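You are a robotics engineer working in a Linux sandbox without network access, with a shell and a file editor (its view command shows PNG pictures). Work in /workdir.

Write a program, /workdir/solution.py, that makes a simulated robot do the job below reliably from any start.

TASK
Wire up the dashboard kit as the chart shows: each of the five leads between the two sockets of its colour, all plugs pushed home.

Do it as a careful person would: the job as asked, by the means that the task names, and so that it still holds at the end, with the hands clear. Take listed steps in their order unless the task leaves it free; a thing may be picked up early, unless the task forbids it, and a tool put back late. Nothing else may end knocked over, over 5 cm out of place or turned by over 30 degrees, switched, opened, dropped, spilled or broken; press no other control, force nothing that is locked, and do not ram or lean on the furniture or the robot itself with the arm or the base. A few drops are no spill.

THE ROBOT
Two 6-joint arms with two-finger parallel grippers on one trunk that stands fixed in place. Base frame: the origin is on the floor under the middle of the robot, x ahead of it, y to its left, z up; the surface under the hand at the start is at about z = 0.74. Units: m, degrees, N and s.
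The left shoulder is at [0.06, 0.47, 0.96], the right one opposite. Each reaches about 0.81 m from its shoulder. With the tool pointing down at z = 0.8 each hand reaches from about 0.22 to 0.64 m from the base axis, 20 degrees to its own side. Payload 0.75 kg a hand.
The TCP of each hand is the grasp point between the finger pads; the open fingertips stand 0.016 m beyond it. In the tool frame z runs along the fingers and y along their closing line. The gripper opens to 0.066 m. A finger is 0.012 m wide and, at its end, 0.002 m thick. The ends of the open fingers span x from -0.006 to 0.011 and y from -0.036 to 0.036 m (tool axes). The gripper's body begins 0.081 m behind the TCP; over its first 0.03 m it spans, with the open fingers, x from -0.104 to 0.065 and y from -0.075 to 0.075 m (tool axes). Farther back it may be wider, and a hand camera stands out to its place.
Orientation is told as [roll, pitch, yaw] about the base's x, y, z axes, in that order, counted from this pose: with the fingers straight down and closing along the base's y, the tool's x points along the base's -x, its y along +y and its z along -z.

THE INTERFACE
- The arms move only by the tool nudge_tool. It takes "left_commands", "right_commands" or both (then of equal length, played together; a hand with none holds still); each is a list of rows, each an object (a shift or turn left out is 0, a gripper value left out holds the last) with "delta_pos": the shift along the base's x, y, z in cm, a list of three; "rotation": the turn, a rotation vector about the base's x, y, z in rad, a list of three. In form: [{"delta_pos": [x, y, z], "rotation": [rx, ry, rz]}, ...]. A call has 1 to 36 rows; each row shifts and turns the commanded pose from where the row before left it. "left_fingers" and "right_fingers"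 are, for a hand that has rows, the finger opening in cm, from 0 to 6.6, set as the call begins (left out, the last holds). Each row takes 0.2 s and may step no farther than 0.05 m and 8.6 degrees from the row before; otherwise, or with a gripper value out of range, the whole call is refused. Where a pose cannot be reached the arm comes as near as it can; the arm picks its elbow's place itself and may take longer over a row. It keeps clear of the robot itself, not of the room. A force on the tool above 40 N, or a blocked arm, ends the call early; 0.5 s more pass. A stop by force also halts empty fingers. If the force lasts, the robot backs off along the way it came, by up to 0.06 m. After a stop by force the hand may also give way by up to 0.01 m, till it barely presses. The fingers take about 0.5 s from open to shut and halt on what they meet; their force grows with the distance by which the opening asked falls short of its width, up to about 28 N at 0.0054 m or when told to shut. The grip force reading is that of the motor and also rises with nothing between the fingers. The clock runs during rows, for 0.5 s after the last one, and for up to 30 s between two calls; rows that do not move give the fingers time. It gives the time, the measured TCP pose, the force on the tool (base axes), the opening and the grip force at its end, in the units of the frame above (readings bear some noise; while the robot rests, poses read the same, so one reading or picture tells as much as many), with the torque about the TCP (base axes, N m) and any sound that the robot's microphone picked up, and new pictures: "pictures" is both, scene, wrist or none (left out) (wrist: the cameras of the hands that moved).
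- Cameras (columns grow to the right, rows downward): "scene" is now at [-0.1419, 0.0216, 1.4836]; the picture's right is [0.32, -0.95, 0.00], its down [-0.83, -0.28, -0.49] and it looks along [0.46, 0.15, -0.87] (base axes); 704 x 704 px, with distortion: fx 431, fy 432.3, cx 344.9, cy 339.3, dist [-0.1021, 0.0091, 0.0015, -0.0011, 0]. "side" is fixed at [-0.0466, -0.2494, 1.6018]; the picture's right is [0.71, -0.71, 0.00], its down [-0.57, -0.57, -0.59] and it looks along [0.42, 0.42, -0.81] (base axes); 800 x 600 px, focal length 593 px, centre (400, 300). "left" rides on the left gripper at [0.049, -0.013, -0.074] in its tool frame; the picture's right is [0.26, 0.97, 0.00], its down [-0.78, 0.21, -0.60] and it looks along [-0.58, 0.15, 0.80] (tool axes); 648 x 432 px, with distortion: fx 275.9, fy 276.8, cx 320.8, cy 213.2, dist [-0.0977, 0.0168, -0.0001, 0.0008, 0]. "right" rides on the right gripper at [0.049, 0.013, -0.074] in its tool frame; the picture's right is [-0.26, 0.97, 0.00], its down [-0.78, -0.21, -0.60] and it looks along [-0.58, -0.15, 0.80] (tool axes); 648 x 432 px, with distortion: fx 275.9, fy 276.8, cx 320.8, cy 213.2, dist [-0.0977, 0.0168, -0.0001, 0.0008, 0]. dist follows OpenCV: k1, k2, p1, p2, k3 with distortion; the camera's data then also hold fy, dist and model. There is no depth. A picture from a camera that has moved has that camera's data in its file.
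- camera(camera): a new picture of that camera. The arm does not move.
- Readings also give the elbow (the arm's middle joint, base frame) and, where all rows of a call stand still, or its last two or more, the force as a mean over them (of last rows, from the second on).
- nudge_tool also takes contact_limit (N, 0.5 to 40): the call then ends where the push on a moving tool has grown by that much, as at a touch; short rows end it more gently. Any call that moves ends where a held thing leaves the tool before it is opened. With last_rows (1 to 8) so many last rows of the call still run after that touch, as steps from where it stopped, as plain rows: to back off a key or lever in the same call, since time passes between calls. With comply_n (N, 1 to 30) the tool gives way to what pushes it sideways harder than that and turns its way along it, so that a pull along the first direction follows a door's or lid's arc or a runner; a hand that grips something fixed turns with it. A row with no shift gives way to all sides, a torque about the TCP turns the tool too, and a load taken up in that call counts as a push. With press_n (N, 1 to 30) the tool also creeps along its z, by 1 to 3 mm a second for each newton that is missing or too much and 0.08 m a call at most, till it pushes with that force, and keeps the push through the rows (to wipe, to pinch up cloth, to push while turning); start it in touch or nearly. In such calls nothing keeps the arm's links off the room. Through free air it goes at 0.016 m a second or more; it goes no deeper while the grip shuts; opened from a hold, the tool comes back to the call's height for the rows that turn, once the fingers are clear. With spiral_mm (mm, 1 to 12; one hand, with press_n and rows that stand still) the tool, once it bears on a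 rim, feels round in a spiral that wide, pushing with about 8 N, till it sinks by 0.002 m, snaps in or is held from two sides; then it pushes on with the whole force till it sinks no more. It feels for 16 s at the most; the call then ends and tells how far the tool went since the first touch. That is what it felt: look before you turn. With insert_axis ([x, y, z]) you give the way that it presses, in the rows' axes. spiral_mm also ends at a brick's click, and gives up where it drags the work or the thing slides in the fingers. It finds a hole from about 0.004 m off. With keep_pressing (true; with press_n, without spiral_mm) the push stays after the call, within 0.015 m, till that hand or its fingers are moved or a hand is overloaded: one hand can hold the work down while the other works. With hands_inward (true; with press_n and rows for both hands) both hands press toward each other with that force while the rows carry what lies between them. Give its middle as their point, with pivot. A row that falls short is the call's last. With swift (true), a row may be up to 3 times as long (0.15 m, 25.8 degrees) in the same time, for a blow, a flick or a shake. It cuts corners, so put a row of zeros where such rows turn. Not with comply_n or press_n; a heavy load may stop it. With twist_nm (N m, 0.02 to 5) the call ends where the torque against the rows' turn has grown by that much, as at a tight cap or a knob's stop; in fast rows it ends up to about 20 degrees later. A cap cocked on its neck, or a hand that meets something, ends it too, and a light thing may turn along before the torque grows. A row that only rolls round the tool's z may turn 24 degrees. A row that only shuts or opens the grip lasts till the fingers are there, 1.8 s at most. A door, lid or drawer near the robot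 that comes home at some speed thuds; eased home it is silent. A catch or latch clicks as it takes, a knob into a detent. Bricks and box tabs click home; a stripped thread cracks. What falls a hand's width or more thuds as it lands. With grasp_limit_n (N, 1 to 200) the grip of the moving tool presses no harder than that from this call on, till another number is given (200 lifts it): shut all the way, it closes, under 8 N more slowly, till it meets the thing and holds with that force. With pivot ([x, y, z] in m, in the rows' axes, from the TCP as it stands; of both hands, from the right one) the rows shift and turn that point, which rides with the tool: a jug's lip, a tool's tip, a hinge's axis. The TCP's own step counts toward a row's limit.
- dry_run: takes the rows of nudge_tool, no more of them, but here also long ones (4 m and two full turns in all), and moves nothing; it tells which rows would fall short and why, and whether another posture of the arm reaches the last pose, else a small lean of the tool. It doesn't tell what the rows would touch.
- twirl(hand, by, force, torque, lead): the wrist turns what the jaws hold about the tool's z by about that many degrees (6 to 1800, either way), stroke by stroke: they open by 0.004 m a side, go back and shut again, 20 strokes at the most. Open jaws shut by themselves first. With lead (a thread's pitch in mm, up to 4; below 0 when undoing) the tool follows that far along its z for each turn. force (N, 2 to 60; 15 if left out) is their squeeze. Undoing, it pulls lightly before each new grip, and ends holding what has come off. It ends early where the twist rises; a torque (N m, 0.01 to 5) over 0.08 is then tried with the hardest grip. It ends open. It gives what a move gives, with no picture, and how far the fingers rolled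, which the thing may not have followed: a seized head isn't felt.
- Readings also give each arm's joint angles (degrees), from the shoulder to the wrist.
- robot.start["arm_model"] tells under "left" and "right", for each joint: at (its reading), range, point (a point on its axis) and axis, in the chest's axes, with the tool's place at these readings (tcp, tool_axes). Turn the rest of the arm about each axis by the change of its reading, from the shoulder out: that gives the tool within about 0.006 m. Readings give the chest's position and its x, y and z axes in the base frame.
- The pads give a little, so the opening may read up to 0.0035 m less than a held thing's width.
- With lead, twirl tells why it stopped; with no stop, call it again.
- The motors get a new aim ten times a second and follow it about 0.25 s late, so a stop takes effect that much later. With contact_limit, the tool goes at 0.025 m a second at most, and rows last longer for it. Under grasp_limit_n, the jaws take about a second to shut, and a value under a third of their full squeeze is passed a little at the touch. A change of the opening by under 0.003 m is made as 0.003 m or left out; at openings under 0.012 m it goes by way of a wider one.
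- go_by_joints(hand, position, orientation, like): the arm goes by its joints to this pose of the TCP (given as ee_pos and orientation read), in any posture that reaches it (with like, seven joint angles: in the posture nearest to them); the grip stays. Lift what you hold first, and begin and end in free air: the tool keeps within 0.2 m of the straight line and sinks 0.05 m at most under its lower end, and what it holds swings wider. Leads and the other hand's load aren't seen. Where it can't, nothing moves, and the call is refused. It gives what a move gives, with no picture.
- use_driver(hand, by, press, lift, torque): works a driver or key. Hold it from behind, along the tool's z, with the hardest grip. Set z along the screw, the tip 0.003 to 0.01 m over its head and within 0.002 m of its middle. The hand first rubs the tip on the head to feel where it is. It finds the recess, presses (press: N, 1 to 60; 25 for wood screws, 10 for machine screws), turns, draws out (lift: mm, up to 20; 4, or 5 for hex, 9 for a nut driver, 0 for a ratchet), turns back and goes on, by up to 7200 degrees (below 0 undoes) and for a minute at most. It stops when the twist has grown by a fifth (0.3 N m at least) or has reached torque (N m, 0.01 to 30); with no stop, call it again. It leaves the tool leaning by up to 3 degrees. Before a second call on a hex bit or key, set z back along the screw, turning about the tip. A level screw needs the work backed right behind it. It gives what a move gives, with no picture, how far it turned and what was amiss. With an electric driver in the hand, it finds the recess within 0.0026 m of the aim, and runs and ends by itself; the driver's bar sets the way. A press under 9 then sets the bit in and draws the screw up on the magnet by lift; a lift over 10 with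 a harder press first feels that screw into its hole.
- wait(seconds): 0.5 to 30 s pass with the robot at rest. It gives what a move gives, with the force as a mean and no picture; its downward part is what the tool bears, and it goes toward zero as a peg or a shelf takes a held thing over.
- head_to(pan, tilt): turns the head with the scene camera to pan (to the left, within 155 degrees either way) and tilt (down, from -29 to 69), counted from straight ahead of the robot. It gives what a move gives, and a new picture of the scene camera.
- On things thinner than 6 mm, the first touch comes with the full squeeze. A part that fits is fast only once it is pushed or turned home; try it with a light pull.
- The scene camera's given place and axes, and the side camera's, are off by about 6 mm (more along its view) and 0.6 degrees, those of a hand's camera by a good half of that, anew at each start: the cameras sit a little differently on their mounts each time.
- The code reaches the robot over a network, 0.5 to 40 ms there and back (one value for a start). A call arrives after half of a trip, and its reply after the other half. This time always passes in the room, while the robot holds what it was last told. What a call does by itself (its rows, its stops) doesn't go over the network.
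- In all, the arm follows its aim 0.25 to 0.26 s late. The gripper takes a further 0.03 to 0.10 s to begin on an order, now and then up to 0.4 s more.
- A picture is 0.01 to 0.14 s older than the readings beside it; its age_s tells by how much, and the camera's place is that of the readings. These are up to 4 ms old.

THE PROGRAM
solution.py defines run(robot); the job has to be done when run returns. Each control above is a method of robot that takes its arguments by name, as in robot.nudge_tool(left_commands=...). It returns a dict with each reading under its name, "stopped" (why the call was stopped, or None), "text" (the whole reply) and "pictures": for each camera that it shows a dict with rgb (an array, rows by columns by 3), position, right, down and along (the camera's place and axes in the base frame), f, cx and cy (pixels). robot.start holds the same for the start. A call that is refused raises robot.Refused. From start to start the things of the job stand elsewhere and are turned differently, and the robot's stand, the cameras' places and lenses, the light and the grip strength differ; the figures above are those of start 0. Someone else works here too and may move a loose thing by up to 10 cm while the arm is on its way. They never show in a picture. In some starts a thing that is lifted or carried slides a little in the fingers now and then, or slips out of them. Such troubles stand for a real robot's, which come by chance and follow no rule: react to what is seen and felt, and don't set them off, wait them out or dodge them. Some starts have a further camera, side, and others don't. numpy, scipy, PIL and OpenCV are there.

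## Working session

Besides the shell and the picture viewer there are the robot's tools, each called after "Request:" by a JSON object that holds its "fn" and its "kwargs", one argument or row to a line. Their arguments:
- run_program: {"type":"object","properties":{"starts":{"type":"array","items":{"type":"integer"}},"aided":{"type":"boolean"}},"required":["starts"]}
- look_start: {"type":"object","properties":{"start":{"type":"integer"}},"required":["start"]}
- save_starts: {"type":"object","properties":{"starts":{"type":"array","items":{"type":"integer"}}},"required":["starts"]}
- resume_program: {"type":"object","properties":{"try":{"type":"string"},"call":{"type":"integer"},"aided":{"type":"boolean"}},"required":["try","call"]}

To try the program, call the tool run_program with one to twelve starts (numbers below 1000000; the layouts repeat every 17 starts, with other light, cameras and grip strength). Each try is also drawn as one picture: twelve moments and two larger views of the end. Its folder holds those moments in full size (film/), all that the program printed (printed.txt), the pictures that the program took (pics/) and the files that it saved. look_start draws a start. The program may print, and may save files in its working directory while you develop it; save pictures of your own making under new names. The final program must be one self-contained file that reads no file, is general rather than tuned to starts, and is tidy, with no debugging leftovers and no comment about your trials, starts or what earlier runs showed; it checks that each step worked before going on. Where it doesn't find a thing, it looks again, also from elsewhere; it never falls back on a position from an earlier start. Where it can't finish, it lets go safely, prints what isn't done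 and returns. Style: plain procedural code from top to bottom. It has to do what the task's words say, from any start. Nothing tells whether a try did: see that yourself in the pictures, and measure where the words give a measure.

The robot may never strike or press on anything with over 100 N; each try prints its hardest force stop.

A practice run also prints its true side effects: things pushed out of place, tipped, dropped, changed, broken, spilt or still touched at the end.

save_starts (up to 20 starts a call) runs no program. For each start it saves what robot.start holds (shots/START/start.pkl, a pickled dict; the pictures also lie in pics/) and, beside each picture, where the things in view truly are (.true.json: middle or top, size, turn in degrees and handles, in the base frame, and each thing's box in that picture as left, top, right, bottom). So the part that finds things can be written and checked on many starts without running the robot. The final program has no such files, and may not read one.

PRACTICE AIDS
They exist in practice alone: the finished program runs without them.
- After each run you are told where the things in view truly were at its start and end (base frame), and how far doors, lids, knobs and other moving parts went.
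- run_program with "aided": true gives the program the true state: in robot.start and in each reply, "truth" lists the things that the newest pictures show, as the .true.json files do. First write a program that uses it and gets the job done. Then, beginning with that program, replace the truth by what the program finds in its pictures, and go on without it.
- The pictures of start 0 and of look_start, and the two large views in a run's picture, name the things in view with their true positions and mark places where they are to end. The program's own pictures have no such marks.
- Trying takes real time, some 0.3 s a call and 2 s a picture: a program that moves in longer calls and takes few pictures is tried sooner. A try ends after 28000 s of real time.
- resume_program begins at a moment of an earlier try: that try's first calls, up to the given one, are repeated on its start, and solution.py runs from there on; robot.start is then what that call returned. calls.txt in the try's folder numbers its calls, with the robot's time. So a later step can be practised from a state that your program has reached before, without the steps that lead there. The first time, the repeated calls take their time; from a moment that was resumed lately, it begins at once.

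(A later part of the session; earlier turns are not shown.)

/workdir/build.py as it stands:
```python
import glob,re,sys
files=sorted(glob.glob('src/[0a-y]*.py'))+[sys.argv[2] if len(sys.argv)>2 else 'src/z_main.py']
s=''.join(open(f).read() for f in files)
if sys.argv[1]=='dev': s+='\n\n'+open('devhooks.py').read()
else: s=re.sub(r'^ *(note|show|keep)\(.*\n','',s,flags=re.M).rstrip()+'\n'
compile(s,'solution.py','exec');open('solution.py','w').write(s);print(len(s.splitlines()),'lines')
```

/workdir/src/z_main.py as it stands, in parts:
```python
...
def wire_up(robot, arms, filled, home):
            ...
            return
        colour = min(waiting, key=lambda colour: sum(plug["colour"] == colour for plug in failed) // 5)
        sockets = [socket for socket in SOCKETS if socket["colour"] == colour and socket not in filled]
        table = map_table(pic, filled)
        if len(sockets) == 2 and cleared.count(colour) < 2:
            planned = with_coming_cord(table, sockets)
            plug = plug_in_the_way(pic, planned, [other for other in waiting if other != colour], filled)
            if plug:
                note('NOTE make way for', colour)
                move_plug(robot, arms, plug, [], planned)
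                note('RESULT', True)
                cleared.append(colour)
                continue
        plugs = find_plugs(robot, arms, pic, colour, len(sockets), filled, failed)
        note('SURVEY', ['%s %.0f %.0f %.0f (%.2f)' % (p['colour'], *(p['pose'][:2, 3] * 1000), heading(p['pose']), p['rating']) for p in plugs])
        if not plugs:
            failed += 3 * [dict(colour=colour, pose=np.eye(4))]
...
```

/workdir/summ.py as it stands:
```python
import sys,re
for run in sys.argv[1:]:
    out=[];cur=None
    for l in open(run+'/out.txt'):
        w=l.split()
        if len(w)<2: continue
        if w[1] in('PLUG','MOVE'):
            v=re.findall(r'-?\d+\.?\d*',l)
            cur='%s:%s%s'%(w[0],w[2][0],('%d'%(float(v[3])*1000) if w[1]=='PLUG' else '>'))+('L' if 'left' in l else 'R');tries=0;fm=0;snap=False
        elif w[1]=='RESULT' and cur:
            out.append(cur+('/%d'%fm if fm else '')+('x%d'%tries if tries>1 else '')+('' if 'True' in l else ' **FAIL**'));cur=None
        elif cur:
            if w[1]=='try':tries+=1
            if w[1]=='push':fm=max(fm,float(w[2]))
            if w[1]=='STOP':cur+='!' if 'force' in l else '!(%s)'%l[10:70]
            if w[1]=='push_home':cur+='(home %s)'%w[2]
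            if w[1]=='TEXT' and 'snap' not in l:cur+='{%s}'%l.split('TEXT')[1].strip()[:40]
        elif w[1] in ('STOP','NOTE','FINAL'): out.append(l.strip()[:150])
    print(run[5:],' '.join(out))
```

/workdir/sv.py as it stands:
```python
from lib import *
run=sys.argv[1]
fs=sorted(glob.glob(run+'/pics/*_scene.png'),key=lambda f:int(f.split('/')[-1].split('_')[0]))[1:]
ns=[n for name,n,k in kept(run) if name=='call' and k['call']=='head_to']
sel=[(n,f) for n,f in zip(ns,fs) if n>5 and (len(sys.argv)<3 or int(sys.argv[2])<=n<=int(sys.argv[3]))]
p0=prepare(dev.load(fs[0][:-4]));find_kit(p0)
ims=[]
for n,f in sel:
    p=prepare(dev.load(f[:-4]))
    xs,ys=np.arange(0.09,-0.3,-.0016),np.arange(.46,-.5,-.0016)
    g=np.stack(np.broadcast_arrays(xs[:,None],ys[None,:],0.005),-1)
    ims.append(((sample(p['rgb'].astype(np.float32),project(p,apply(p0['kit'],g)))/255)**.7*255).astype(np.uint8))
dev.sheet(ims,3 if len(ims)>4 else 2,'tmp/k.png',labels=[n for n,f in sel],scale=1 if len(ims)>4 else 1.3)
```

View /workdir/runs/020_start304/film.png

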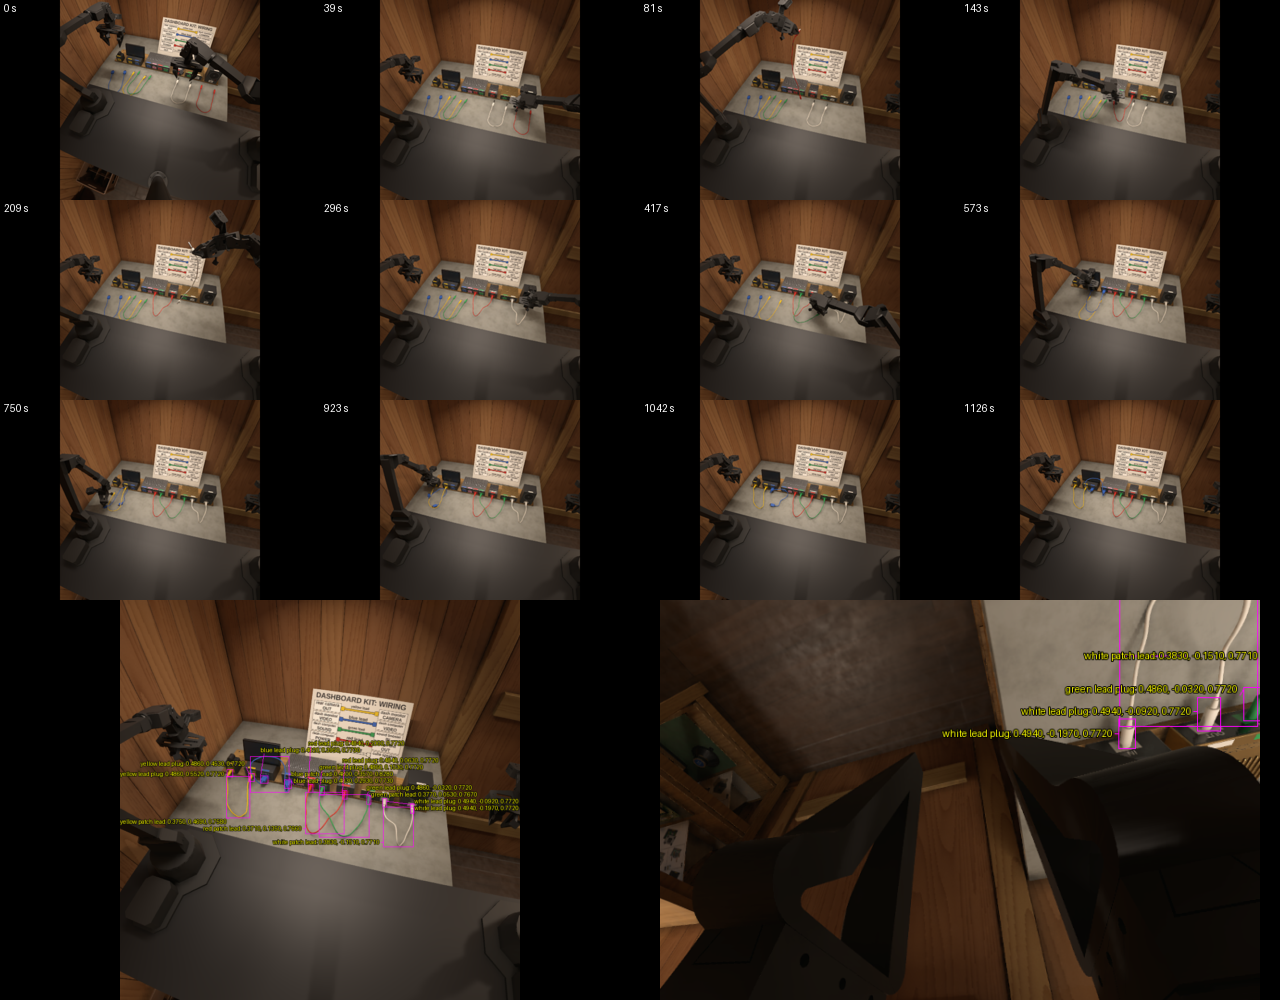

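```bash
cd /workdir && python build.py dev
```

```text
1445 lines
```

Request:
{"fn": "run_program", "kwargs": {
  "starts": [304,312,313,314,315,316,317,319,320,321,322,323]
}}

```text
start 304: the program ran to its end; ended at 725 s after 502 calls; force stops 0; side effects: none; picture: runs/021_start304/film.png
truly, at the start (base frame, m): yellow patch lead middle [0.292, 0.362, 0.743]; yellow lead plug middle [0.416, 0.395, 0.746], turned -96.0 degrees; yellow lead plug middle [0.403, 0.296, 0.746], turned -105.0 degrees; blue patch lead middle [0.277, 0.483, 0.743]; blue lead plug middle [0.377, 0.561, 0.746], turned -75.0 degrees; blue lead plug middle [0.403, 0.464, 0.746], turned -75.0 degrees; green patch lead middle [0.309, 0.329, 0.744]; green lead plug middle [0.433, 0.355, 0.746], turned -98.0 degrees; green lead plug middle [0.418, 0.256, 0.746], turned -103.0 degrees; red patch lead middle [0.322, -0.177, 0.743]; red lead plug middle [0.443, -0.139, 0.746], turned -96.0 degrees; red lead plug middle [0.433, -0.239, 0.746], turned -96.0 degrees; white patch lead middle [0.325, 0.007, 0.743]; white lead plug middle [0.446, 0.044, 0.747], turned -96.0 degrees; white lead plug middle [0.435, -0.056, 0.747], turned -96.0 degrees
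truly, at the end (base frame, m): yellow patch lead middle [0.373, 0.5, 0.772]; yellow lead plug middle [0.486, 0.453, 0.772], turned 90.0 degrees; yellow lead plug middle [0.486, 0.553, 0.772], turned -90.0 degrees; blue patch lead middle [0.369, 0.345, 0.756]; blue lead plug middle [0.483, 0.393, 0.772], turned -90.0 degrees; blue lead plug middle [0.483, 0.293, 0.772], turned -90.0 degrees; green patch lead middle [0.377, 0.053, 0.767]; green lead plug middle [0.486, -0.032, 0.772], turned 89.0 degrees; green lead plug middle [0.486, 0.153, 0.772], turned -90.0 degrees; red patch lead middle [0.371, 0.135, 0.767]; red lead plug middle [0.484, 0.063, 0.772], turned -91.0 degrees; red lead plug middle [0.484, 0.2, 0.772], turned 91.0 degrees; white patch lead middle [0.383, -0.15, 0.771]; white lead plug middle [0.494, -0.197, 0.772], turned 90.0 degrees; white lead plug middle [0.494, -0.092, 0.772], turned -90.0 degrees
All five leads are plugged in.

start 312: the program ran to its end; ended at 725 s after 494 calls; force stops 0; side effects: none; picture: runs/021_start312/film.png
truly, at the start (base frame, m): yellow patch lead middle [0.266, 0.215, 0.744]; yellow lead plug middle [0.371, 0.288, 0.746], turned -78.0 degrees; yellow lead plug middle [0.392, 0.191, 0.746], turned -78.0 degrees; blue patch lead middle [0.265, 0.498, 0.743]; blue lead plug middle [0.379, 0.551, 0.746], turned -88.0 degrees; blue lead plug middle [0.383, 0.451, 0.746], turned -88.0 degrees; green patch lead middle [0.298, 0.285, 0.743]; green lead plug middle [0.417, 0.333, 0.746], turned -91.0 degrees; green lead plug middle [0.416, 0.233, 0.746], turned -91.0 degrees; red patch lead middle [0.323, -0.235, 0.743]; red lead plug middle [0.398, -0.133, 0.746], turned -60.0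 degrees; red lead plug middle [0.449, -0.22, 0.746], turned -60.0 degrees; white patch lead middle [0.295, 0.033, 0.743]; white lead plug middle [0.405, 0.095, 0.747], turned -84.0 degrees; white lead plug middle [0.416, -0.004, 0.747], turned -84.0 degrees
truly, at the end (base frame, m): yellow patch lead middle [0.369, 0.507, 0.755]; yellow lead plug middle [0.486, 0.553, 0.772], turned -90.0 degrees; yellow lead plug middle [0.486, 0.453, 0.772], turned -90.0 degrees; blue patch lead middle [0.368, 0.341, 0.757]; blue lead plug middle [0.483, 0.393, 0.773], turned -90.0 degrees; blue lead plug middle [0.483, 0.293, 0.772], turned -90.0 degrees; green patch lead middle [0.374, 0.061, 0.756]; green lead plug middle [0.486, 0.153, 0.772], turned -90.0 degrees; green lead plug middle [0.486, -0.032, 0.772], turned -90.0 degrees; red patch lead middle [0.37, 0.132, 0.755]; red lead plug middle [0.484, 0.2, 0.772], turned -90.0 degrees; red lead plug middle [0.484, 0.063, 0.772], turned -90.0 degrees; white patch lead middle [0.383, -0.151, 0.771]; white lead plug middle [0.494, -0.197, 0.772], turned 91.0 degrees; white lead plug middle [0.494, -0.092, 0.772], turned -90.0 degrees
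All five leads are plugged in.

start 313: the program ran to its end; ended at 726 s after 491 calls; force stops 0; side effects: none; picture: runs/021_start313/film.png
truly, at the start (base frame, m): yellow patch lead middle [0.325, 0.358, 0.743]; yellow lead plug middle [0.451, 0.388, 0.746], turned -99.0 degrees; yellow lead plug middle [0.434, 0.289, 0.746], turned -99.0 degrees; blue patch lead middle [0.26, 0.511, 0.743]; blue lead plug middle [0.38, 0.55, 0.746], turned -95.0 degrees; blue lead plug middle [0.371, 0.45, 0.746], turned -95.0 degrees; green patch lead middle [0.273, 0.197, 0.743]; green lead plug middle [0.399, 0.226, 0.746], turned -100.0 degrees; green lead plug middle [0.382, 0.128, 0.746], turned -100.0 degrees; red patch lead middle [0.305, -0.223, 0.743]; red lead plug middle [0.383, -0.124, 0.746], turned -62.0 degrees; red lead plug middle [0.431, -0.212, 0.746], turned -62.0 degrees; white patch lead middle [0.296, -0.06, 0.743]; white lead plug middle [0.387, 0.028, 0.747], turned -69.0 degrees; white lead plug middle [0.423, -0.065, 0.747], turned -69.0 degrees
truly, at the end (base frame, m): yellow patch lead middle [0.372, 0.5, 0.772]; yellow lead plug middle [0.486, 0.453, 0.772], turned 91.0 degrees; yellow lead plug middle [0.486, 0.553, 0.772], turned -90.0 degrees; blue patch lead middle [0.369, 0.342, 0.756]; blue lead plug middle [0.483, 0.393, 0.772], turned -90.0 degrees; blue lead plug middle [0.483, 0.293, 0.772], turned -90.0 degrees; green patch lead middle [0.377, 0.051, 0.764]; green lead plug middle [0.486, -0.032, 0.772], turned 89.0 degrees; green lead plug middle [0.486, 0.153, 0.772], turned -90.0 degrees; red patch lead middle [0.37, 0.133, 0.755]; red lead plug middle [0.484, 0.2, 0.772], turned -90.0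 degrees; red lead plug middle [0.484, 0.063, 0.772], turned -91.0 degrees; white patch lead middle [0.383, -0.15, 0.771]; white lead plug middle [0.494, -0.197, 0.772], turned 91.0 degrees; white lead plug middle [0.494, -0.092, 0.772], turned -90.0 degrees
All five leads are plugged in.

start 314: the program ran to its end; ended at 736 s after 510 calls; force stops 0; side effects: none; picture: runs/021_start314/film.png
truly, at the start (base frame, m): yellow patch lead middle [0.288, 0.363, 0.744]; yellow lead plug middle [0.412, 0.396, 0.746], turned -98.0 degrees; yellow lead plug middle [0.399, 0.297, 0.746], turned -99.0 degrees; blue patch lead middle [0.298, 0.582, 0.743]; blue lead plug middle [0.424, 0.572, 0.746], turned -118.0 degrees; blue lead plug middle [0.377, 0.483, 0.746], turned -118.0 degrees; green patch lead middle [0.324, 0.319, 0.743]; green lead plug middle [0.451, 0.343, 0.746], turned -101.0 degrees; green lead plug middle [0.43, 0.246, 0.746], turned -102.0 degrees; red patch lead middle [0.334, -0.117, 0.743]; red lead plug middle [0.455, -0.08, 0.746], turned -96.0 degrees; red lead plug middle [0.444, -0.18, 0.746], turned -96.0 degrees; white patch lead middle [0.295, 0.032, 0.743]; white lead plug middle [0.415, 0.071, 0.747], turned -95.0 degrees; white lead plug middle [0.406, -0.029, 0.747], turned -95.0 degrees
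truly, at the end (base frame, m): yellow patch lead middle [0.372, 0.5, 0.772]; yellow lead plug middle [0.486, 0.453, 0.772], turned 88.0 degrees; yellow lead plug middle [0.486, 0.553, 0.772], turned -90.0 degrees; blue patch lead middle [0.369, 0.344, 0.756]; blue lead plug middle [0.483, 0.393, 0.772], turned -90.0 degrees; blue lead plug middle [0.483, 0.293, 0.772], turned -90.0 degrees; green patch lead middle [0.375, 0.07, 0.755]; green lead plug middle [0.486, 0.153, 0.772], turned -90.0 degrees; green lead plug middle [0.486, -0.032, 0.772], turned -90.0 degrees; red patch lead middle [0.378, 0.123, 0.772]; red lead plug middle [0.484, 0.063, 0.772], turned -91.0 degrees; red lead plug middle [0.484, 0.2, 0.772], turned 89.0 degrees; white patch lead middle [0.383, -0.151, 0.771]; white lead plug middle [0.494, -0.197, 0.772], turned 90.0 degrees; white lead plug middle [0.494, -0.092, 0.772], turned -90.0 degrees
All five leads are plugged in.

start 315: the program ran to its end; ended at 807 s after 550 calls; force stops 0; side effects: none; picture: runs/021_start315/film.png
truly, at the start (base frame, m): yellow patch lead middle [0.265, 0.335, 0.743]; yellow lead plug middle [0.387, 0.377, 0.746], turned -94.0 degrees; yellow lead plug middle [0.38, 0.277, 0.746], turned -94.0 degrees; blue patch lead middle [0.291, 0.485, 0.743]; blue lead plug middle [0.378, 0.576, 0.746], turned -67.0 degrees; blue lead plug middle [0.417, 0.485, 0.746], turned -67.0 degrees; green patch lead middle [0.29, 0.156, 0.743]; green lead plug middle [0.396, 0.238, 0.746], turned -70.0 degrees; green lead plug middle [0.411, 0.147, 0.746], turned -69.0 degrees; red patch lead middle [0.326, -0.175, 0.743]; red lead plug middle [0.409, -0.08, 0.746], turned -65.0 degrees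; red lead plug middle [0.452, -0.171, 0.746], turned -65.0 degrees; white patch lead middle [0.309, 0.031, 0.743]; white lead plug middle [0.416, 0.089, 0.747], turned -83.0 degrees; white lead plug middle [0.434, 0.003, 0.747], turned -86.0 degrees
truly, at the end (base frame, m): yellow patch lead middle [0.37, 0.501, 0.769]; yellow lead plug middle [0.486, 0.453, 0.772], turned 90.0 degrees; yellow lead plug middle [0.485, 0.553, 0.772], turned -90.0 degrees; blue patch lead middle [0.369, 0.344, 0.756]; blue lead plug middle [0.483, 0.393, 0.772], turned -91.0 degrees; blue lead plug middle [0.483, 0.293, 0.772], turned -90.0 degrees; green patch lead middle [0.375, 0.069, 0.756]; green lead plug middle [0.486, 0.153, 0.772], turned -90.0 degrees; green lead plug middle [0.486, -0.032, 0.772], turned -90.0 degrees; red patch lead middle [0.38, 0.126, 0.772]; red lead plug middle [0.484, 0.063, 0.772], turned -90.0 degrees; red lead plug middle [0.484, 0.2, 0.772], turned 90.0 degrees; white patch lead middle [0.385, -0.153, 0.772]; white lead plug middle [0.494, -0.197, 0.772], turned 91.0 degrees; white lead plug middle [0.494, -0.092, 0.772], turned -90.0 degrees
All five leads are plugged in.

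start 316: the program ran to its end; ended at 815 s after 533 calls; force stops 0; side effects: none; picture: runs/021_start316/film.png
truly, at the start (base frame, m): yellow patch lead middle [0.32, 0.281, 0.743]; yellow lead plug middle [0.418, 0.359, 0.746], turned -72.0 degrees; yellow lead plug middle [0.45, 0.264, 0.746], turned -80.0 degrees; blue patch lead middle [0.311, 0.587, 0.743]; blue lead plug middle [0.437, 0.592, 0.746], turned -111.0 degrees; blue lead plug middle [0.401, 0.499, 0.746], turned -111.0 degrees; green patch lead middle [0.305, 0.159, 0.743]; green lead plug middle [0.428, 0.205, 0.746], turned -87.0 degrees; green lead plug middle [0.419, 0.105, 0.746], turned -93.0 degrees; red patch lead middle [0.287, -0.094, 0.744]; red lead plug middle [0.409, -0.113, 0.746], turned -122.0 degrees; red lead plug middle [0.364, -0.194, 0.746], turned -121.0 degrees; white patch lead middle [0.299, -0.022, 0.744]; white lead plug middle [0.41, 0.042, 0.747], turned -82.0 degrees; white lead plug middle [0.417, -0.047, 0.747], turned -77.0 degrees; wiring chart middle [0.769, 0.107, 0.873], turned -91.0 degrees
truly, at the end (base frame, m): yellow patch lead middle [0.369, 0.507, 0.755]; yellow lead plug middle [0.486, 0.553, 0.772], turned -90.0 degrees; yellow lead plug middle [0.486, 0.453, 0.772], turned -90.0 degrees; blue patch lead middle [0.369, 0.342, 0.756]; blue lead plug middle [0.483, 0.393, 0.772], turned -90.0 degrees; blue lead plug middle [0.483, 0.293, 0.773], turned -90.0 degrees; green patch lead middle [0.377, 0.052, 0.765]; green lead plug middle [0.486, -0.032, 0.772], turned 90.0 degrees; green lead plug middle [0.486, 0.153, 0.772], turned -90.0 degrees; red patch lead middle [0.37, 0.128, 0.755]; red lead plug middle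 [0.484, 0.2, 0.772], turned -90.0 degrees; red lead plug middle [0.484, 0.063, 0.772], turned -90.0 degrees; white patch lead middle [0.383, -0.15, 0.771]; white lead plug middle [0.494, -0.197, 0.772], turned 90.0 degrees; white lead plug middle [0.494, -0.092, 0.772], turned -90.0 degrees
All five leads are plugged in.

start 317: the program ran to its end; ended at 840 s after 577 calls; force stops 0; side effects: none; picture: runs/021_start317/film.png
truly, at the start (base frame, m): yellow patch lead middle [0.312, 0.334, 0.743]; yellow lead plug middle [0.416, 0.41, 0.746], turned -77.0 degrees; yellow lead plug middle [0.439, 0.312, 0.746], turned -77.0 degrees; blue patch lead middle [0.327, 0.595, 0.743]; blue lead plug middle [0.453, 0.61, 0.746], turned -106.0 degrees; blue lead plug middle [0.425, 0.514, 0.746], turned -106.0 degrees; green patch lead middle [0.323, 0.146, 0.743]; green lead plug middle [0.439, 0.202, 0.746], turned -87.0 degrees; green lead plug middle [0.444, 0.102, 0.746], turned -87.0 degrees; red patch lead middle [0.287, -0.114, 0.743]; red lead plug middle [0.414, -0.114, 0.746], turned -113.0 degrees; red lead plug middle [0.374, -0.206, 0.746], turned -113.0 degrees; white patch lead middle [0.278, 0.028, 0.743]; white lead plug middle [0.404, 0.034, 0.747], turned -110.0 degrees; white lead plug middle [0.369, -0.06, 0.747], turned -110.0 degrees
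truly, at the end (base frame, m): yellow patch lead middle [0.373, 0.5, 0.772]; yellow lead plug middle [0.486, 0.453, 0.772], turned 90.0 degrees; yellow lead plug middle [0.486, 0.553, 0.772], turned -90.0 degrees; blue patch lead middle [0.368, 0.344, 0.756]; blue lead plug middle [0.483, 0.393, 0.772], turned -90.0 degrees; blue lead plug middle [0.483, 0.293, 0.772], turned -90.0 degrees; green patch lead middle [0.374, 0.065, 0.755]; green lead plug middle [0.486, 0.153, 0.772], turned -90.0 degrees; green lead plug middle [0.486, -0.032, 0.772], turned -90.0 degrees; red patch lead middle [0.387, 0.127, 0.76]; red lead plug middle [0.484, 0.063, 0.772], turned -91.0 degrees; red lead plug middle [0.484, 0.2, 0.771], turned -90.0 degrees; white patch lead middle [0.394, -0.146, 0.756]; white lead plug middle [0.494, -0.197, 0.772], turned -90.0 degrees; white lead plug middle [0.494, -0.092, 0.772], turned -90.0 degrees
All five leads are plugged in.

start 319: the program ran to its end; ended at 722 s after 499 calls; force stops 0; side effects: none; picture: runs/021_start319/film.png
truly, at the start (base frame, m): yellow patch lead middle [0.318, 0.307, 0.743]; yellow lead plug middle [0.4, 0.405, 0.746], turned -62.0 degrees; yellow lead plug middle [0.446, 0.317, 0.746], turned -68.0 degrees; blue patch lead middle [0.312, 0.573, 0.743]; blue lead plug middle [0.438, 0.569, 0.746], turned -115.0 degrees; blue lead plug middle [0.396, 0.478, 0.746], turned -115.0 degrees; green patch lead middle [0.309, 0.192, 0.744]; green lead plug middle [0.438, 0.21, 0.746], turned -103.0 degrees; green lead plug middle [0.411, 0.114, 0.746], turned -107.0 degrees; red patch lead middle [0.3, -0.124, 0.743]; red lead plug middle [0.424, -0.097, 0.746], turned -101.0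 degrees; red lead plug middle [0.405, -0.196, 0.746], turned -101.0 degrees; white patch lead middle [0.282, 0.027, 0.743]; white lead plug middle [0.4, 0.072, 0.747], turned -93.0 degrees; white lead plug middle [0.396, -0.028, 0.747], turned -93.0 degrees
truly, at the end (base frame, m): yellow patch lead middle [0.373, 0.501, 0.773]; yellow lead plug middle [0.486, 0.453, 0.772], turned 91.0 degrees; yellow lead plug middle [0.486, 0.553, 0.772], turned -90.0 degrees; blue patch lead middle [0.369, 0.344, 0.756]; blue lead plug middle [0.483, 0.393, 0.772], turned -90.0 degrees; blue lead plug middle [0.483, 0.293, 0.772], turned -90.0 degrees; green patch lead middle [0.376, 0.052, 0.763]; green lead plug middle [0.486, -0.032, 0.772], turned 91.0 degrees; green lead plug middle [0.486, 0.153, 0.772], turned -90.0 degrees; red patch lead middle [0.37, 0.131, 0.755]; red lead plug middle [0.484, 0.2, 0.772], turned -90.0 degrees; red lead plug middle [0.484, 0.063, 0.772], turned -90.0 degrees; white patch lead middle [0.383, -0.151, 0.771]; white lead plug middle [0.494, -0.197, 0.772], turned 91.0 degrees; white lead plug middle [0.494, -0.092, 0.772], turned -90.0 degrees
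All five leads are plugged in.

start 320: the program ran to its end; ended at 735 s after 502 calls; force stops 0; side effects: none; picture: runs/021_start320/film.png
truly, at the start (base frame, m): yellow patch lead middle [0.291, 0.32, 0.743]; yellow lead plug middle [0.403, 0.382, 0.746], turned -84.0 degrees; yellow lead plug middle [0.414, 0.283, 0.746], turned -84.0 degrees; blue patch lead middle [0.285, 0.548, 0.743]; blue lead plug middle [0.41, 0.565, 0.746], turned -105.0 degrees; blue lead plug middle [0.384, 0.468, 0.746], turned -105.0 degrees; green patch lead middle [0.293, 0.163, 0.743]; green lead plug middle [0.4, 0.235, 0.746], turned -79.0 degrees; green lead plug middle [0.42, 0.137, 0.746], turned -79.0 degrees; red patch lead middle [0.281, -0.171, 0.743]; red lead plug middle [0.372, -0.082, 0.746], turned -69.0 degrees; red lead plug middle [0.408, -0.175, 0.746], turned -69.0 degrees; white patch lead middle [0.293, 0.002, 0.743]; white lead plug middle [0.395, 0.077, 0.747], turned -77.0 degrees; white lead plug middle [0.418, -0.02, 0.747], turned -77.0 degrees
truly, at the end (base frame, m): yellow patch lead middle [0.383, 0.498, 0.756]; yellow lead plug middle [0.486, 0.453, 0.772], turned -90.0 degrees; yellow lead plug middle [0.486, 0.553, 0.772], turned -89.0 degrees; blue patch lead middle [0.368, 0.344, 0.756]; blue lead plug middle [0.483, 0.393, 0.773], turned -90.0 degrees; blue lead plug middle [0.483, 0.293, 0.772], turned -90.0 degrees; green patch lead middle [0.375, 0.071, 0.756]; green lead plug middle [0.486, 0.153, 0.772], turned -90.0 degrees; green lead plug middle [0.486, -0.032, 0.772], turned -90.0 degrees; red patch lead middle [0.378, 0.124, 0.773]; red lead plug middle [0.483, 0.063, 0.772], turned -91.0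 degrees; red lead plug middle [0.484, 0.2, 0.772], turned 90.0 degrees; white patch lead middle [0.383, -0.15, 0.771]; white lead plug middle [0.494, -0.197, 0.772], turned 90.0 degrees; white lead plug middle [0.494, -0.092, 0.772], turned -90.0 degrees
All five leads are plugged in.

start 321: the program ran to its end; ended at 706 s after 488 calls; force stops 0; side effects: none; picture: runs/021_start321/film.png
truly, at the start (base frame, m): yellow patch lead middle [0.292, 0.362, 0.743]; yellow lead plug middle [0.416, 0.395, 0.746], turned -96.0 degrees; yellow lead plug middle [0.403, 0.296, 0.746], turned -105.0 degrees; blue patch lead middle [0.277, 0.483, 0.743]; blue lead plug middle [0.377, 0.561, 0.746], turned -75.0 degrees; blue lead plug middle [0.403, 0.464, 0.746], turned -75.0 degrees; green patch lead middle [0.309, 0.329, 0.744]; green lead plug middle [0.433, 0.355, 0.746], turned -98.0 degrees; green lead plug middle [0.418, 0.256, 0.746], turned -103.0 degrees; red patch lead middle [0.322, -0.177, 0.743]; red lead plug middle [0.443, -0.139, 0.746], turned -96.0 degrees; red lead plug middle [0.433, -0.239, 0.746], turned -96.0 degrees; white patch lead middle [0.325, 0.007, 0.743]; white lead plug middle [0.446, 0.044, 0.747], turned -96.0 degrees; white lead plug middle [0.435, -0.056, 0.747], turned -96.0 degrees
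truly, at the end (base frame, m): yellow patch lead middle [0.374, 0.499, 0.773]; yellow lead plug middle [0.486, 0.453, 0.772], turned 92.0 degrees; yellow lead plug middle [0.486, 0.553, 0.772], turned -90.0 degrees; blue patch lead middle [0.369, 0.344, 0.756]; blue lead plug middle [0.483, 0.393, 0.772], turned -90.0 degrees; blue lead plug middle [0.483, 0.293, 0.772], turned -90.0 degrees; green patch lead middle [0.374, 0.065, 0.767]; green lead plug middle [0.486, -0.032, 0.772], turned 89.0 degrees; green lead plug middle [0.486, 0.153, 0.772], turned -90.0 degrees; red patch lead middle [0.373, 0.131, 0.767]; red lead plug middle [0.484, 0.063, 0.772], turned -91.0 degrees; red lead plug middle [0.484, 0.2, 0.772], turned 90.0 degrees; white patch lead middle [0.385, -0.152, 0.772]; white lead plug middle [0.494, -0.197, 0.772], turned 92.0 degrees; white lead plug middle [0.494, -0.092, 0.772], turned -90.0 degrees
All five leads are plugged in.

start 322: the program ran to its end; ended at 756 s after 514 calls; force stops 0; side effects: none; picture: runs/021_start322/film.png
truly, at the start (base frame, m): yellow patch lead middle [0.322, 0.302, 0.744]; yellow lead plug middle [0.413, 0.394, 0.746], turned -67.0 degrees; yellow lead plug middle [0.45, 0.303, 0.746], turned -69.0 degrees; blue patch lead middle [0.281, 0.528, 0.743]; blue lead plug middle [0.402, 0.562, 0.746], turned -97.0 degrees; blue lead plug middle [0.389, 0.463, 0.746], turned -97.0 degrees; green patch lead middle [0.318, 0.214, 0.743]; green lead plug middle [0.438, 0.241, 0.746], turned -101.0 degrees; green lead plug middle [0.433, 0.149, 0.746], turned -99.0 degrees; red patch lead middle [0.312, -0.217, 0.743]; red lead plug middle [0.417, -0.145, 0.746], turned -79.0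 degrees; red lead plug middle [0.436, -0.243, 0.746], turned -79.0 degrees; white patch lead middle [0.281, -0.017, 0.743]; white lead plug middle [0.38, 0.061, 0.747], turned -75.0 degrees; white lead plug middle [0.406, -0.036, 0.747], turned -75.0 degrees
truly, at the end (base frame, m): yellow patch lead middle [0.37, 0.507, 0.755]; yellow lead plug middle [0.486, 0.553, 0.772], turned -90.0 degrees; yellow lead plug middle [0.486, 0.453, 0.772], turned -90.0 degrees; blue patch lead middle [0.382, 0.343, 0.76]; blue lead plug middle [0.483, 0.393, 0.772], turned -90.0 degrees; blue lead plug middle [0.483, 0.293, 0.772], turned -90.0 degrees; green patch lead middle [0.377, 0.053, 0.766]; green lead plug middle [0.486, -0.032, 0.772], turned 89.0 degrees; green lead plug middle [0.486, 0.153, 0.772], turned -90.0 degrees; red patch lead middle [0.371, 0.141, 0.766]; red lead plug middle [0.483, 0.063, 0.772], turned -91.0 degrees; red lead plug middle [0.484, 0.2, 0.772], turned 89.0 degrees; white patch lead middle [0.383, -0.15, 0.771]; white lead plug middle [0.494, -0.197, 0.772], turned 90.0 degrees; white lead plug middle [0.494, -0.092, 0.772], turned -90.0 degrees
All five leads are plugged in.

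start 323: the program ran to its end; ended at 828 s after 550 calls; force stops 0; side effects: none; picture: runs/021_start323/film.png
truly, at the start (base frame, m): yellow patch lead middle [0.32, 0.296, 0.743]; yellow lead plug middle [0.411, 0.387, 0.746], turned -68.0 degrees; yellow lead plug middle [0.448, 0.294, 0.746], turned -68.0 degrees; blue patch lead middle [0.265, 0.455, 0.743]; blue lead plug middle [0.355, 0.543, 0.746], turned -69.0 degrees; blue lead plug middle [0.391, 0.45, 0.746], turned -69.0 degrees; green patch lead middle [0.283, 0.139, 0.743]; green lead plug middle [0.391, 0.206, 0.746], turned -83.0 degrees; green lead plug middle [0.409, 0.107, 0.746], turned -81.0 degrees; red patch lead middle [0.3, -0.089, 0.743]; red lead plug middle [0.426, -0.074, 0.746], turned -106.0 degrees; red lead plug middle [0.397, -0.17, 0.746], turned -106.0 degrees; white patch lead middle [0.245, 0.129, 0.744]; white lead plug middle [0.366, 0.154, 0.747], turned -100.0 degrees; white lead plug middle [0.351, 0.054, 0.747], turned -106.0 degrees
truly, at the end (base frame, m): yellow patch lead middle [0.373, 0.499, 0.772]; yellow lead plug middle [0.486, 0.453, 0.772], turned 93.0 degrees; yellow lead plug middle [0.486, 0.553, 0.772], turned -90.0 degrees; blue patch lead middle [0.369, 0.344, 0.756]; blue lead plug middle [0.483, 0.393, 0.772], turned -90.0 degrees; blue lead plug middle [0.483, 0.293, 0.772], turned -90.0 degrees; green patch lead middle [0.377, 0.052, 0.763]; green lead plug middle [0.486, -0.032, 0.772], turned 89.0 degrees; green lead plug middle [0.486, 0.153, 0.772], turned -90.0 degrees; red patch lead middle [0.387, 0.093, 0.757]; red lead plug middle [0.483, 0.199, 0.772], turned -88.0 degrees; red lead plug middle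 [0.483, 0.062, 0.772], turned -88.0 degrees; white patch lead middle [0.379, -0.144, 0.755]; white lead plug middle [0.494, -0.092, 0.772], turned -90.0 degrees; white lead plug middle [0.494, -0.197, 0.772], turned -90.0 degrees
All five leads are plugged in.
```

```bash
cd /workdir && cp -r src src_v21 && python summ.py runs/021* | sed 's/NOTE make way for/WAY/' | cut -c1-420; python - <<'E'
import re,glob,collections
d=collections.defaultdict(list)
for f in sorted(glob.glob('/workdir/runs/021*/out.txt')):
    last={}
    for l in open(f):
        if 'in socket' in l:
            p=l.split(); v=[float(x) for x in re.findall(r'-?\d+\.?\d*',l.split('[')[1])]
            last[p[4],p[5]]=-v[3]
    for k,v in last.items(): d[k[0]].append(v)
for k,v in sorted(d.items()): print(k,min(v),max(v))
E
```

```text
021_start304 14:r>R 29:r-137L/12 69:r0L/20 108:w-292R/12 159:w-397R/24 207:g-47L/24 247:g-232R/28 294 WAY blue 294:y>L 309:b93L/12 346:b193L/20 386:y353L/20 430:y253L/12x2
021_start312 14:r>R 29:r0L/8 69:r-137L/12 103:w-292R/24 153:w-397R/16 202:g-47L/24 255:g-232R/24 299:b93L/20 341:b193L/20 381:y353L/16 433:y253L/12
021_start313 14:r>R 29:r0L/12 72:r-137L/24 110:w-292R/12 159:w-397R/16 203:g-47L/28 243:g-232R/24 287 WAY blue 287:y>L 302:b93L/16 345:b193L/16 388:y353L/12 427:y253L/20
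021_start314 14:r>R 29:r-137L/20 78:r0L/12 110:w-292R/24 160:w-397R/20 206:g-47L/28 251:g-232R/24 299 WAY blue 299:y>L 314:b93L/16 350:b193L/16 388:y353L/12 428:y253L(home True)/24
021_start315 14:r>R 29:r-137L/12 74:r0L/24 108:w-292R/24 156:w-397R/20 203:g-47L/24 245:g-232R/16x2 295 WAY blue 295:y>L 310:b93L/12 349:b193L/12 387:y353L/8x2 444:y253L **FAIL** 479:y>L 494:y253L/20
021_start316 14:r>R 29:r>R 46:r>R 61:r-137L/20 109:r0L/12 144:w-292R/12 194:w-397R/16 240:g-47L/20 285:g-232R/16 325:b93L/16 363:b193L/12 400:y353L/8x2 457:y253L/16x2
021_start317 14:r>R 29:r-137L/20 73:r0L/12 112:w-292R/24 164:w-397R/16 219:g>L 234:g>L 249:g-47L/24 304:g-232R/16 349 WAY blue 349:y>L 364:b93L/20 408:b193L/8 444:y353L/8 487:y253L/12x2
021_start319 14:r>R 29:r0L/12 76:r-137L/12 117:w-292R/16 165:w-397R/16 213:g-47L/20 257:g-232R/20 298 WAY blue 298:y>L 313:b93L/16 350:b193L/16 387:y353L/20 429:y253L/16x2
021_start320 14:r>R 29:r-137L/24 78:r0L/20 115:w-292R/12 173:w-397R/12 219:g-47L/20 262:g-232R/20 301 WAY blue 301:y>L 316:b93L/16 357:b193L/12 391:y353L/16 433:y253L/12x2
021_start321 14:r>R 29:r-137L/24 69:r0L/12 109:w-292R/12 153:w-397R/20 196:g-47L/28x2 249:g-232R/20 294 WAY blue 294:y>L 309:b93L/16 344:b193L/20 383:y353L/16 428:y253L/12
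021_start322 14:r>R 29:r-137L/24 74:r0L/16 110:w-292R/24 163:w-397R/16 209:g-47L/20 253:g-232R/16 290:b93L/16 331:b193L/20 370:y>L 385:y353L/24x2 445:y253L/20
021_start323 14:r>R 29:r0L/16 70:r-137L/24 106:w>L 121:w>R 136:w>L 151:w>L 166:w-292R/20 211:w-397R/12 264:g-47L/24 305:g-232R/12 345 WAY blue 345:y>L 360:b93L/20 403:b193L/16 447:y353L/16 492:y253L/12
blue -0.0 0.7
green -0.2 0.4
red 0.0 0.9
white -0.3 0.4
yellow -0.3 0.8
```

```bash
cd /workdir && f(){ awk -v a=$2 -v b=$3 '$1>=a && $1<=b' runs/021_start$1/out.txt | grep -E "SURVEY|MOVE|PLUG|push|seen|STOP|snap|lined|in socket|no way|closed|held" | cut -c1-100; echo; }; f 315 444 494; f 314 436 466;  f 323 106 166 | grep -E "SURVEY|MOVE|PLUG|closed"; ./py sv.py runs/021_start323 100 215
```

```text
444 SURVEY ['yellow -63 261 -10 (1.36)']
444 PLUG yellow [-63.2 260.6] 0.253 left 15 0 None
455   closed 0.0106 [ 0.   4.2  0.  -4.7  0.  -1. ]
457   held 0.65 [ 0.  -3.7 -0.1  0.2 -0.   1.4]
460   held 0.49 [-0.  -0.4 -0.  -0.2  0.   0.1]
460   lined [-4.2 -0.2 -0.6] [-0.  -0.4 -0. ]
463   held 0.50 [-0.   0.3  0.1 -0.1  0.  -0. ]
463   lined [-4.2  1.   0.1] [-0.3  0.4  0.2]
466   held 0.49 [ 0.   0.5  0.  -0.1 -0.  -0. ]
466   lined [-3.9 -0.9  0.1] [ 0.2  0.9 -0. ]
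469   held 0.55 [-0.   0.1  0.  -0.  -0.   0. ]
469   lined [-3.4 -0.2 -0.7] [-0.3  0.2  0.1]
472   held 0.48 [-0.  -0.4 -0.1  0.  -0.   0.1]
472   lined [-4.1 -0.3  2.7] [ 0.3 -0.7 -0.4]
479 SURVEY ['yellow -110 224 -20 (1.22)']
479 MOVE yellow [-109.8  224.2] [-54. 250.] left 0.0 1
488   closed 0.0106 [ 0.   9.5  0.  -8.5  0.  -3.2]
494 SURVEY ['yellow -51 245 -10 (1.35)']
494 PLUG yellow [-51.2 244.6] 0.253 left 15 0 None

437   closed 0.0105 [ 0.   4.1  0.  -5.4  0.  -2. ]
439   held 0.63 [ 0.1 -5.  -0.4  0.6 -0.1  1. ]
442   held 0.50 [ 0.   0.1  0.1 -0.2  0.   0.1]
442   lined [-4.1  0.9 -0.6] [-0.   0.2  0.4]
445   held 0.54 [ 0.1 -0.1  0.  -0.   0.  -0.1]
445   lined [-3.6 -0.7 -0.4] [ 0.   0.1 -0.1]
448   held 0.52 [ 0.1  0.2  0.  -0.1  0.  -0. ]
448   lined [-4.1 -0.6  0.6] [ 0.   0.3 -0.1]
449   push 0.0 [-2.2  1.7  0.1] [0.1 0.2 0.1] [-4.8 -0.7  2. ] [0. 0.]
450   push 0.0 [0.5 1.4 0.5] [ 0.1 -0.   0.1] [-5.   0.7  1.1] [0. 0.]
451   push 0.0 [1.8 0.7 0.1] [0.1 0.3 0.1] [-10.3  -0.7   2.6] [0. 0.]
452   push 0.0 [2.  0.5 0.2] [0.1 0.3 0.1] [-9.5  0.   4. ] [0. 0.]
453   push 4.0 [3.9 0.  0.3] [0.1 0.2 0. ] [-7.7 -1.1  0.1] [0.2 1.5]
454   push 4.0 [5.5 0.2 0.3] [-0.   0.2  0. ] [-13.3   1.1   3.9] [-0.3  0.7]
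455   push 4.0 [6.7 0.2 0.5] [-0.   0.3 -0.1] [-7.3 -0.5  0.4] [0.5 2.1]
456   push 4.0 [7.3 0.2 0.5] [-0.   0.2  0. ] [-9.9 -0.6  2.5] [0.4 1.4]
457   push 8.0 [8.2 0.1 0.3] [-0.   0.3  0. ] [-16.1  -0.8   3. ] [0.2 2. ]
458   push 12.0 [9.1 0.3 0.2] [-0.1  0.2  0.4] [-20.6  -0.1   4. ] [-0.1  2.9]
459   push 16.0 [9.6 0.2 0.2] [-0.1  0.2  0.3] [-25.6   0.3   1.2] [0.1 4.4]
460   push 20.0 [11.1 -0.1 -0. ] [-0.   0.2  0.2] [-27.4  -1.    1.4] [0.4 4.3]
462   held 0.58 [ 0.  -0.6 -0.1 -0.9 -0.1  0.5]
462    seen [10.1  0.   0.7] [-0.1 -0.3  0.3]
462  snapped False
466   in socket 0.66 yellow 0.253 [-0.   0.1  0.3 -3.9 -0.1  0.1]

106 SURVEY ['white -140 -148 -20 (1.75)', 'white -125 -45 -10 (1.66)']
106 MOVE white [-125.2  -45.4] [-130. -185.] left 0.0 2
115   closed 0.0126 [ 0.  -1.2  0.  -1.   0.   1.8]
121 SURVEY ['white -156 -110 50 (1.48)', 'white -135 -137 -10 (1.01)']
121 MOVE white [-156.  -110.3] [-130. -170.] right 0.0 2
130   closed 0.0066 [  0.   -1.2   0.  -17.5   0.    6.2]
136 SURVEY ['white -166 -124 -110 (1.40)', 'white -132 -114 40 (1.16)']
136 MOVE white [-165.8 -124.2] [-115. -185.] left 0.0 2
145   closed 0.0127 [0.  0.1 0.  1.5 0.  1. ]
151 SURVEY ['white -142 -162 160 (1.39)', 'white -77 -117 80 (1.10)']
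151 MOVE white [-142.2 -162.2] [-145. -200.] left 40.0 2
160   closed 0.0127 [  11.1   -0.  -179.7   -0.1  -33.     1.9]
166 SURVEY ['white -144 -193 60 (1.62)', 'white -113 -214 30 (1.57)']
166 PLUG white [-112.9 -214. ] -0.292 right 20 0 [ -70. -402.]
```

View /workdir/tmp/k.png

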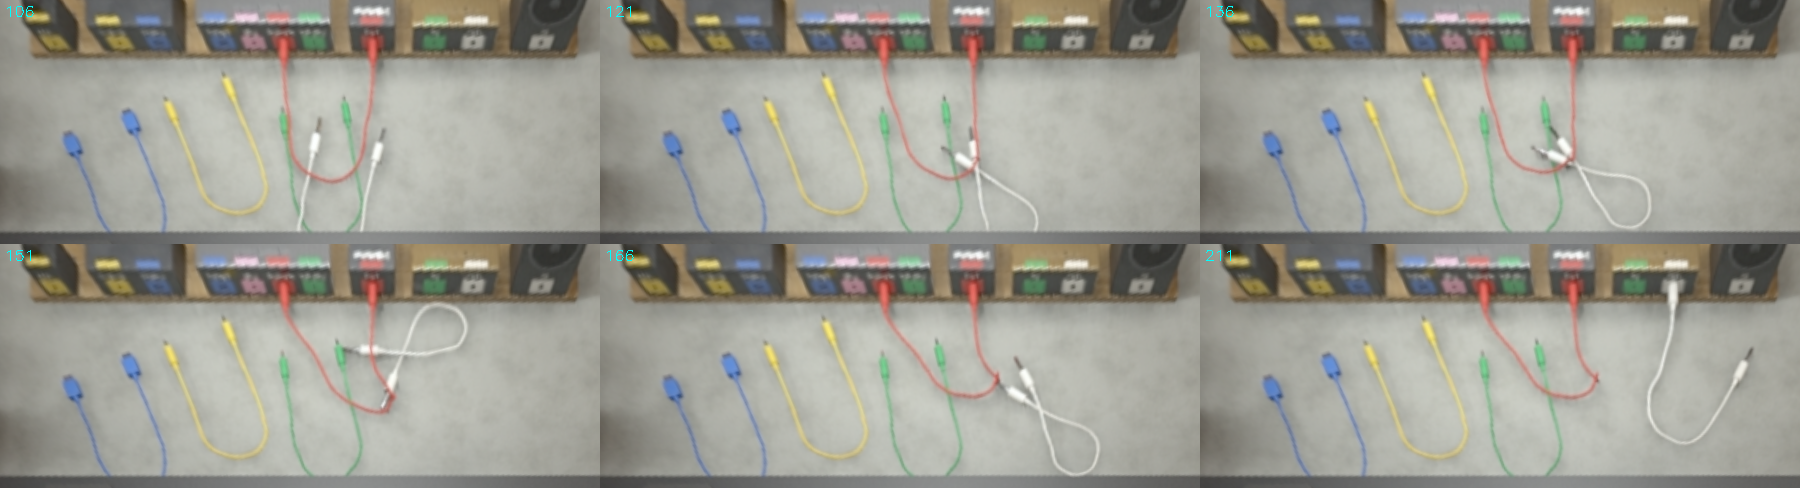

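```bash
cd /workdir && python - <<'E'
import re,glob,numpy as np
big=[];tab=[];n=0
for f in sorted(glob.glob('runs/01[3789]*/out.txt')+glob.glob('runs/021*/out.txt')):
    first=False;ft=False
    for l in open(f):
        w=l.split()
        if len(w)<2: continue
        if w[1] in('PLUG','MOVE'): ft=True;first=False;kind=w[1]
        if w[1]=='closed' and kind=='PLUG': first=True
        if w[1]=='push': first=False
        if w[1]=='held' and first:
            v=[float(x) for x in re.findall(r'-?\d+\.?\d*',l.split('[')[1])];n+=1
            if abs(v[3])>3 or abs(v[1])>11 or float(w[2])<0.3: big.append((f[5:17],w[0],w[2],v))
        if w[1]=='on' and ft:
            ft=False;v=[float(x) for x in re.findall(r'-?\d+\.?\d*',l.split('[')[1].split(']')[0])]
            if (np.hypot(v[3],v[4])>11 or float(w[3])<0.3) and '304' not in f: tab.append((f[5:17],w[0],w[3],v))
print(n);[print(b) for b in big];print();[print(t) for t in tab]
E
```

```text
1484
('018_start242', '590', '0.56', [-0.1, -15.4, 0.3, -1.2, 0.1, 4.5])

('013_start106', '376', '0.20', [-0.0, -0.4, 4.7, -13.7, -0.2, -0.9])
('013_start108', '123', '0.08', [-0.0, -2.9, -15.6, -13.5, -17.1, -0.2])
('013_start108', '127', '0.05', [-0.0, -2.0, -10.8, -15.5, -12.8, -0.3])
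('013_start108', '131', '0.05', [0.0, -3.6, 6.2, -17.4, -1.2, 2.0])
('013_start108', '472', '0.04', [0.0, 10.5, 35.3, -11.4, 5.3, -2.8])
('013_start108', '492', '0.09', [-0.0, 1.1, -17.5, -5.1, -21.9, -0.3])
('013_start108', '499', '0.08', [0.0, 0.3, -10.3, -2.7, -21.1, -0.7])
('013_start108', '506', '0.03', [0.0, 1.9, 5.1, -13.3, -1.1, 1.2])
('013_start108', '543', '0.08', [0.0, -0.1, -13.1, -8.5, -20.8, -0.4])
```

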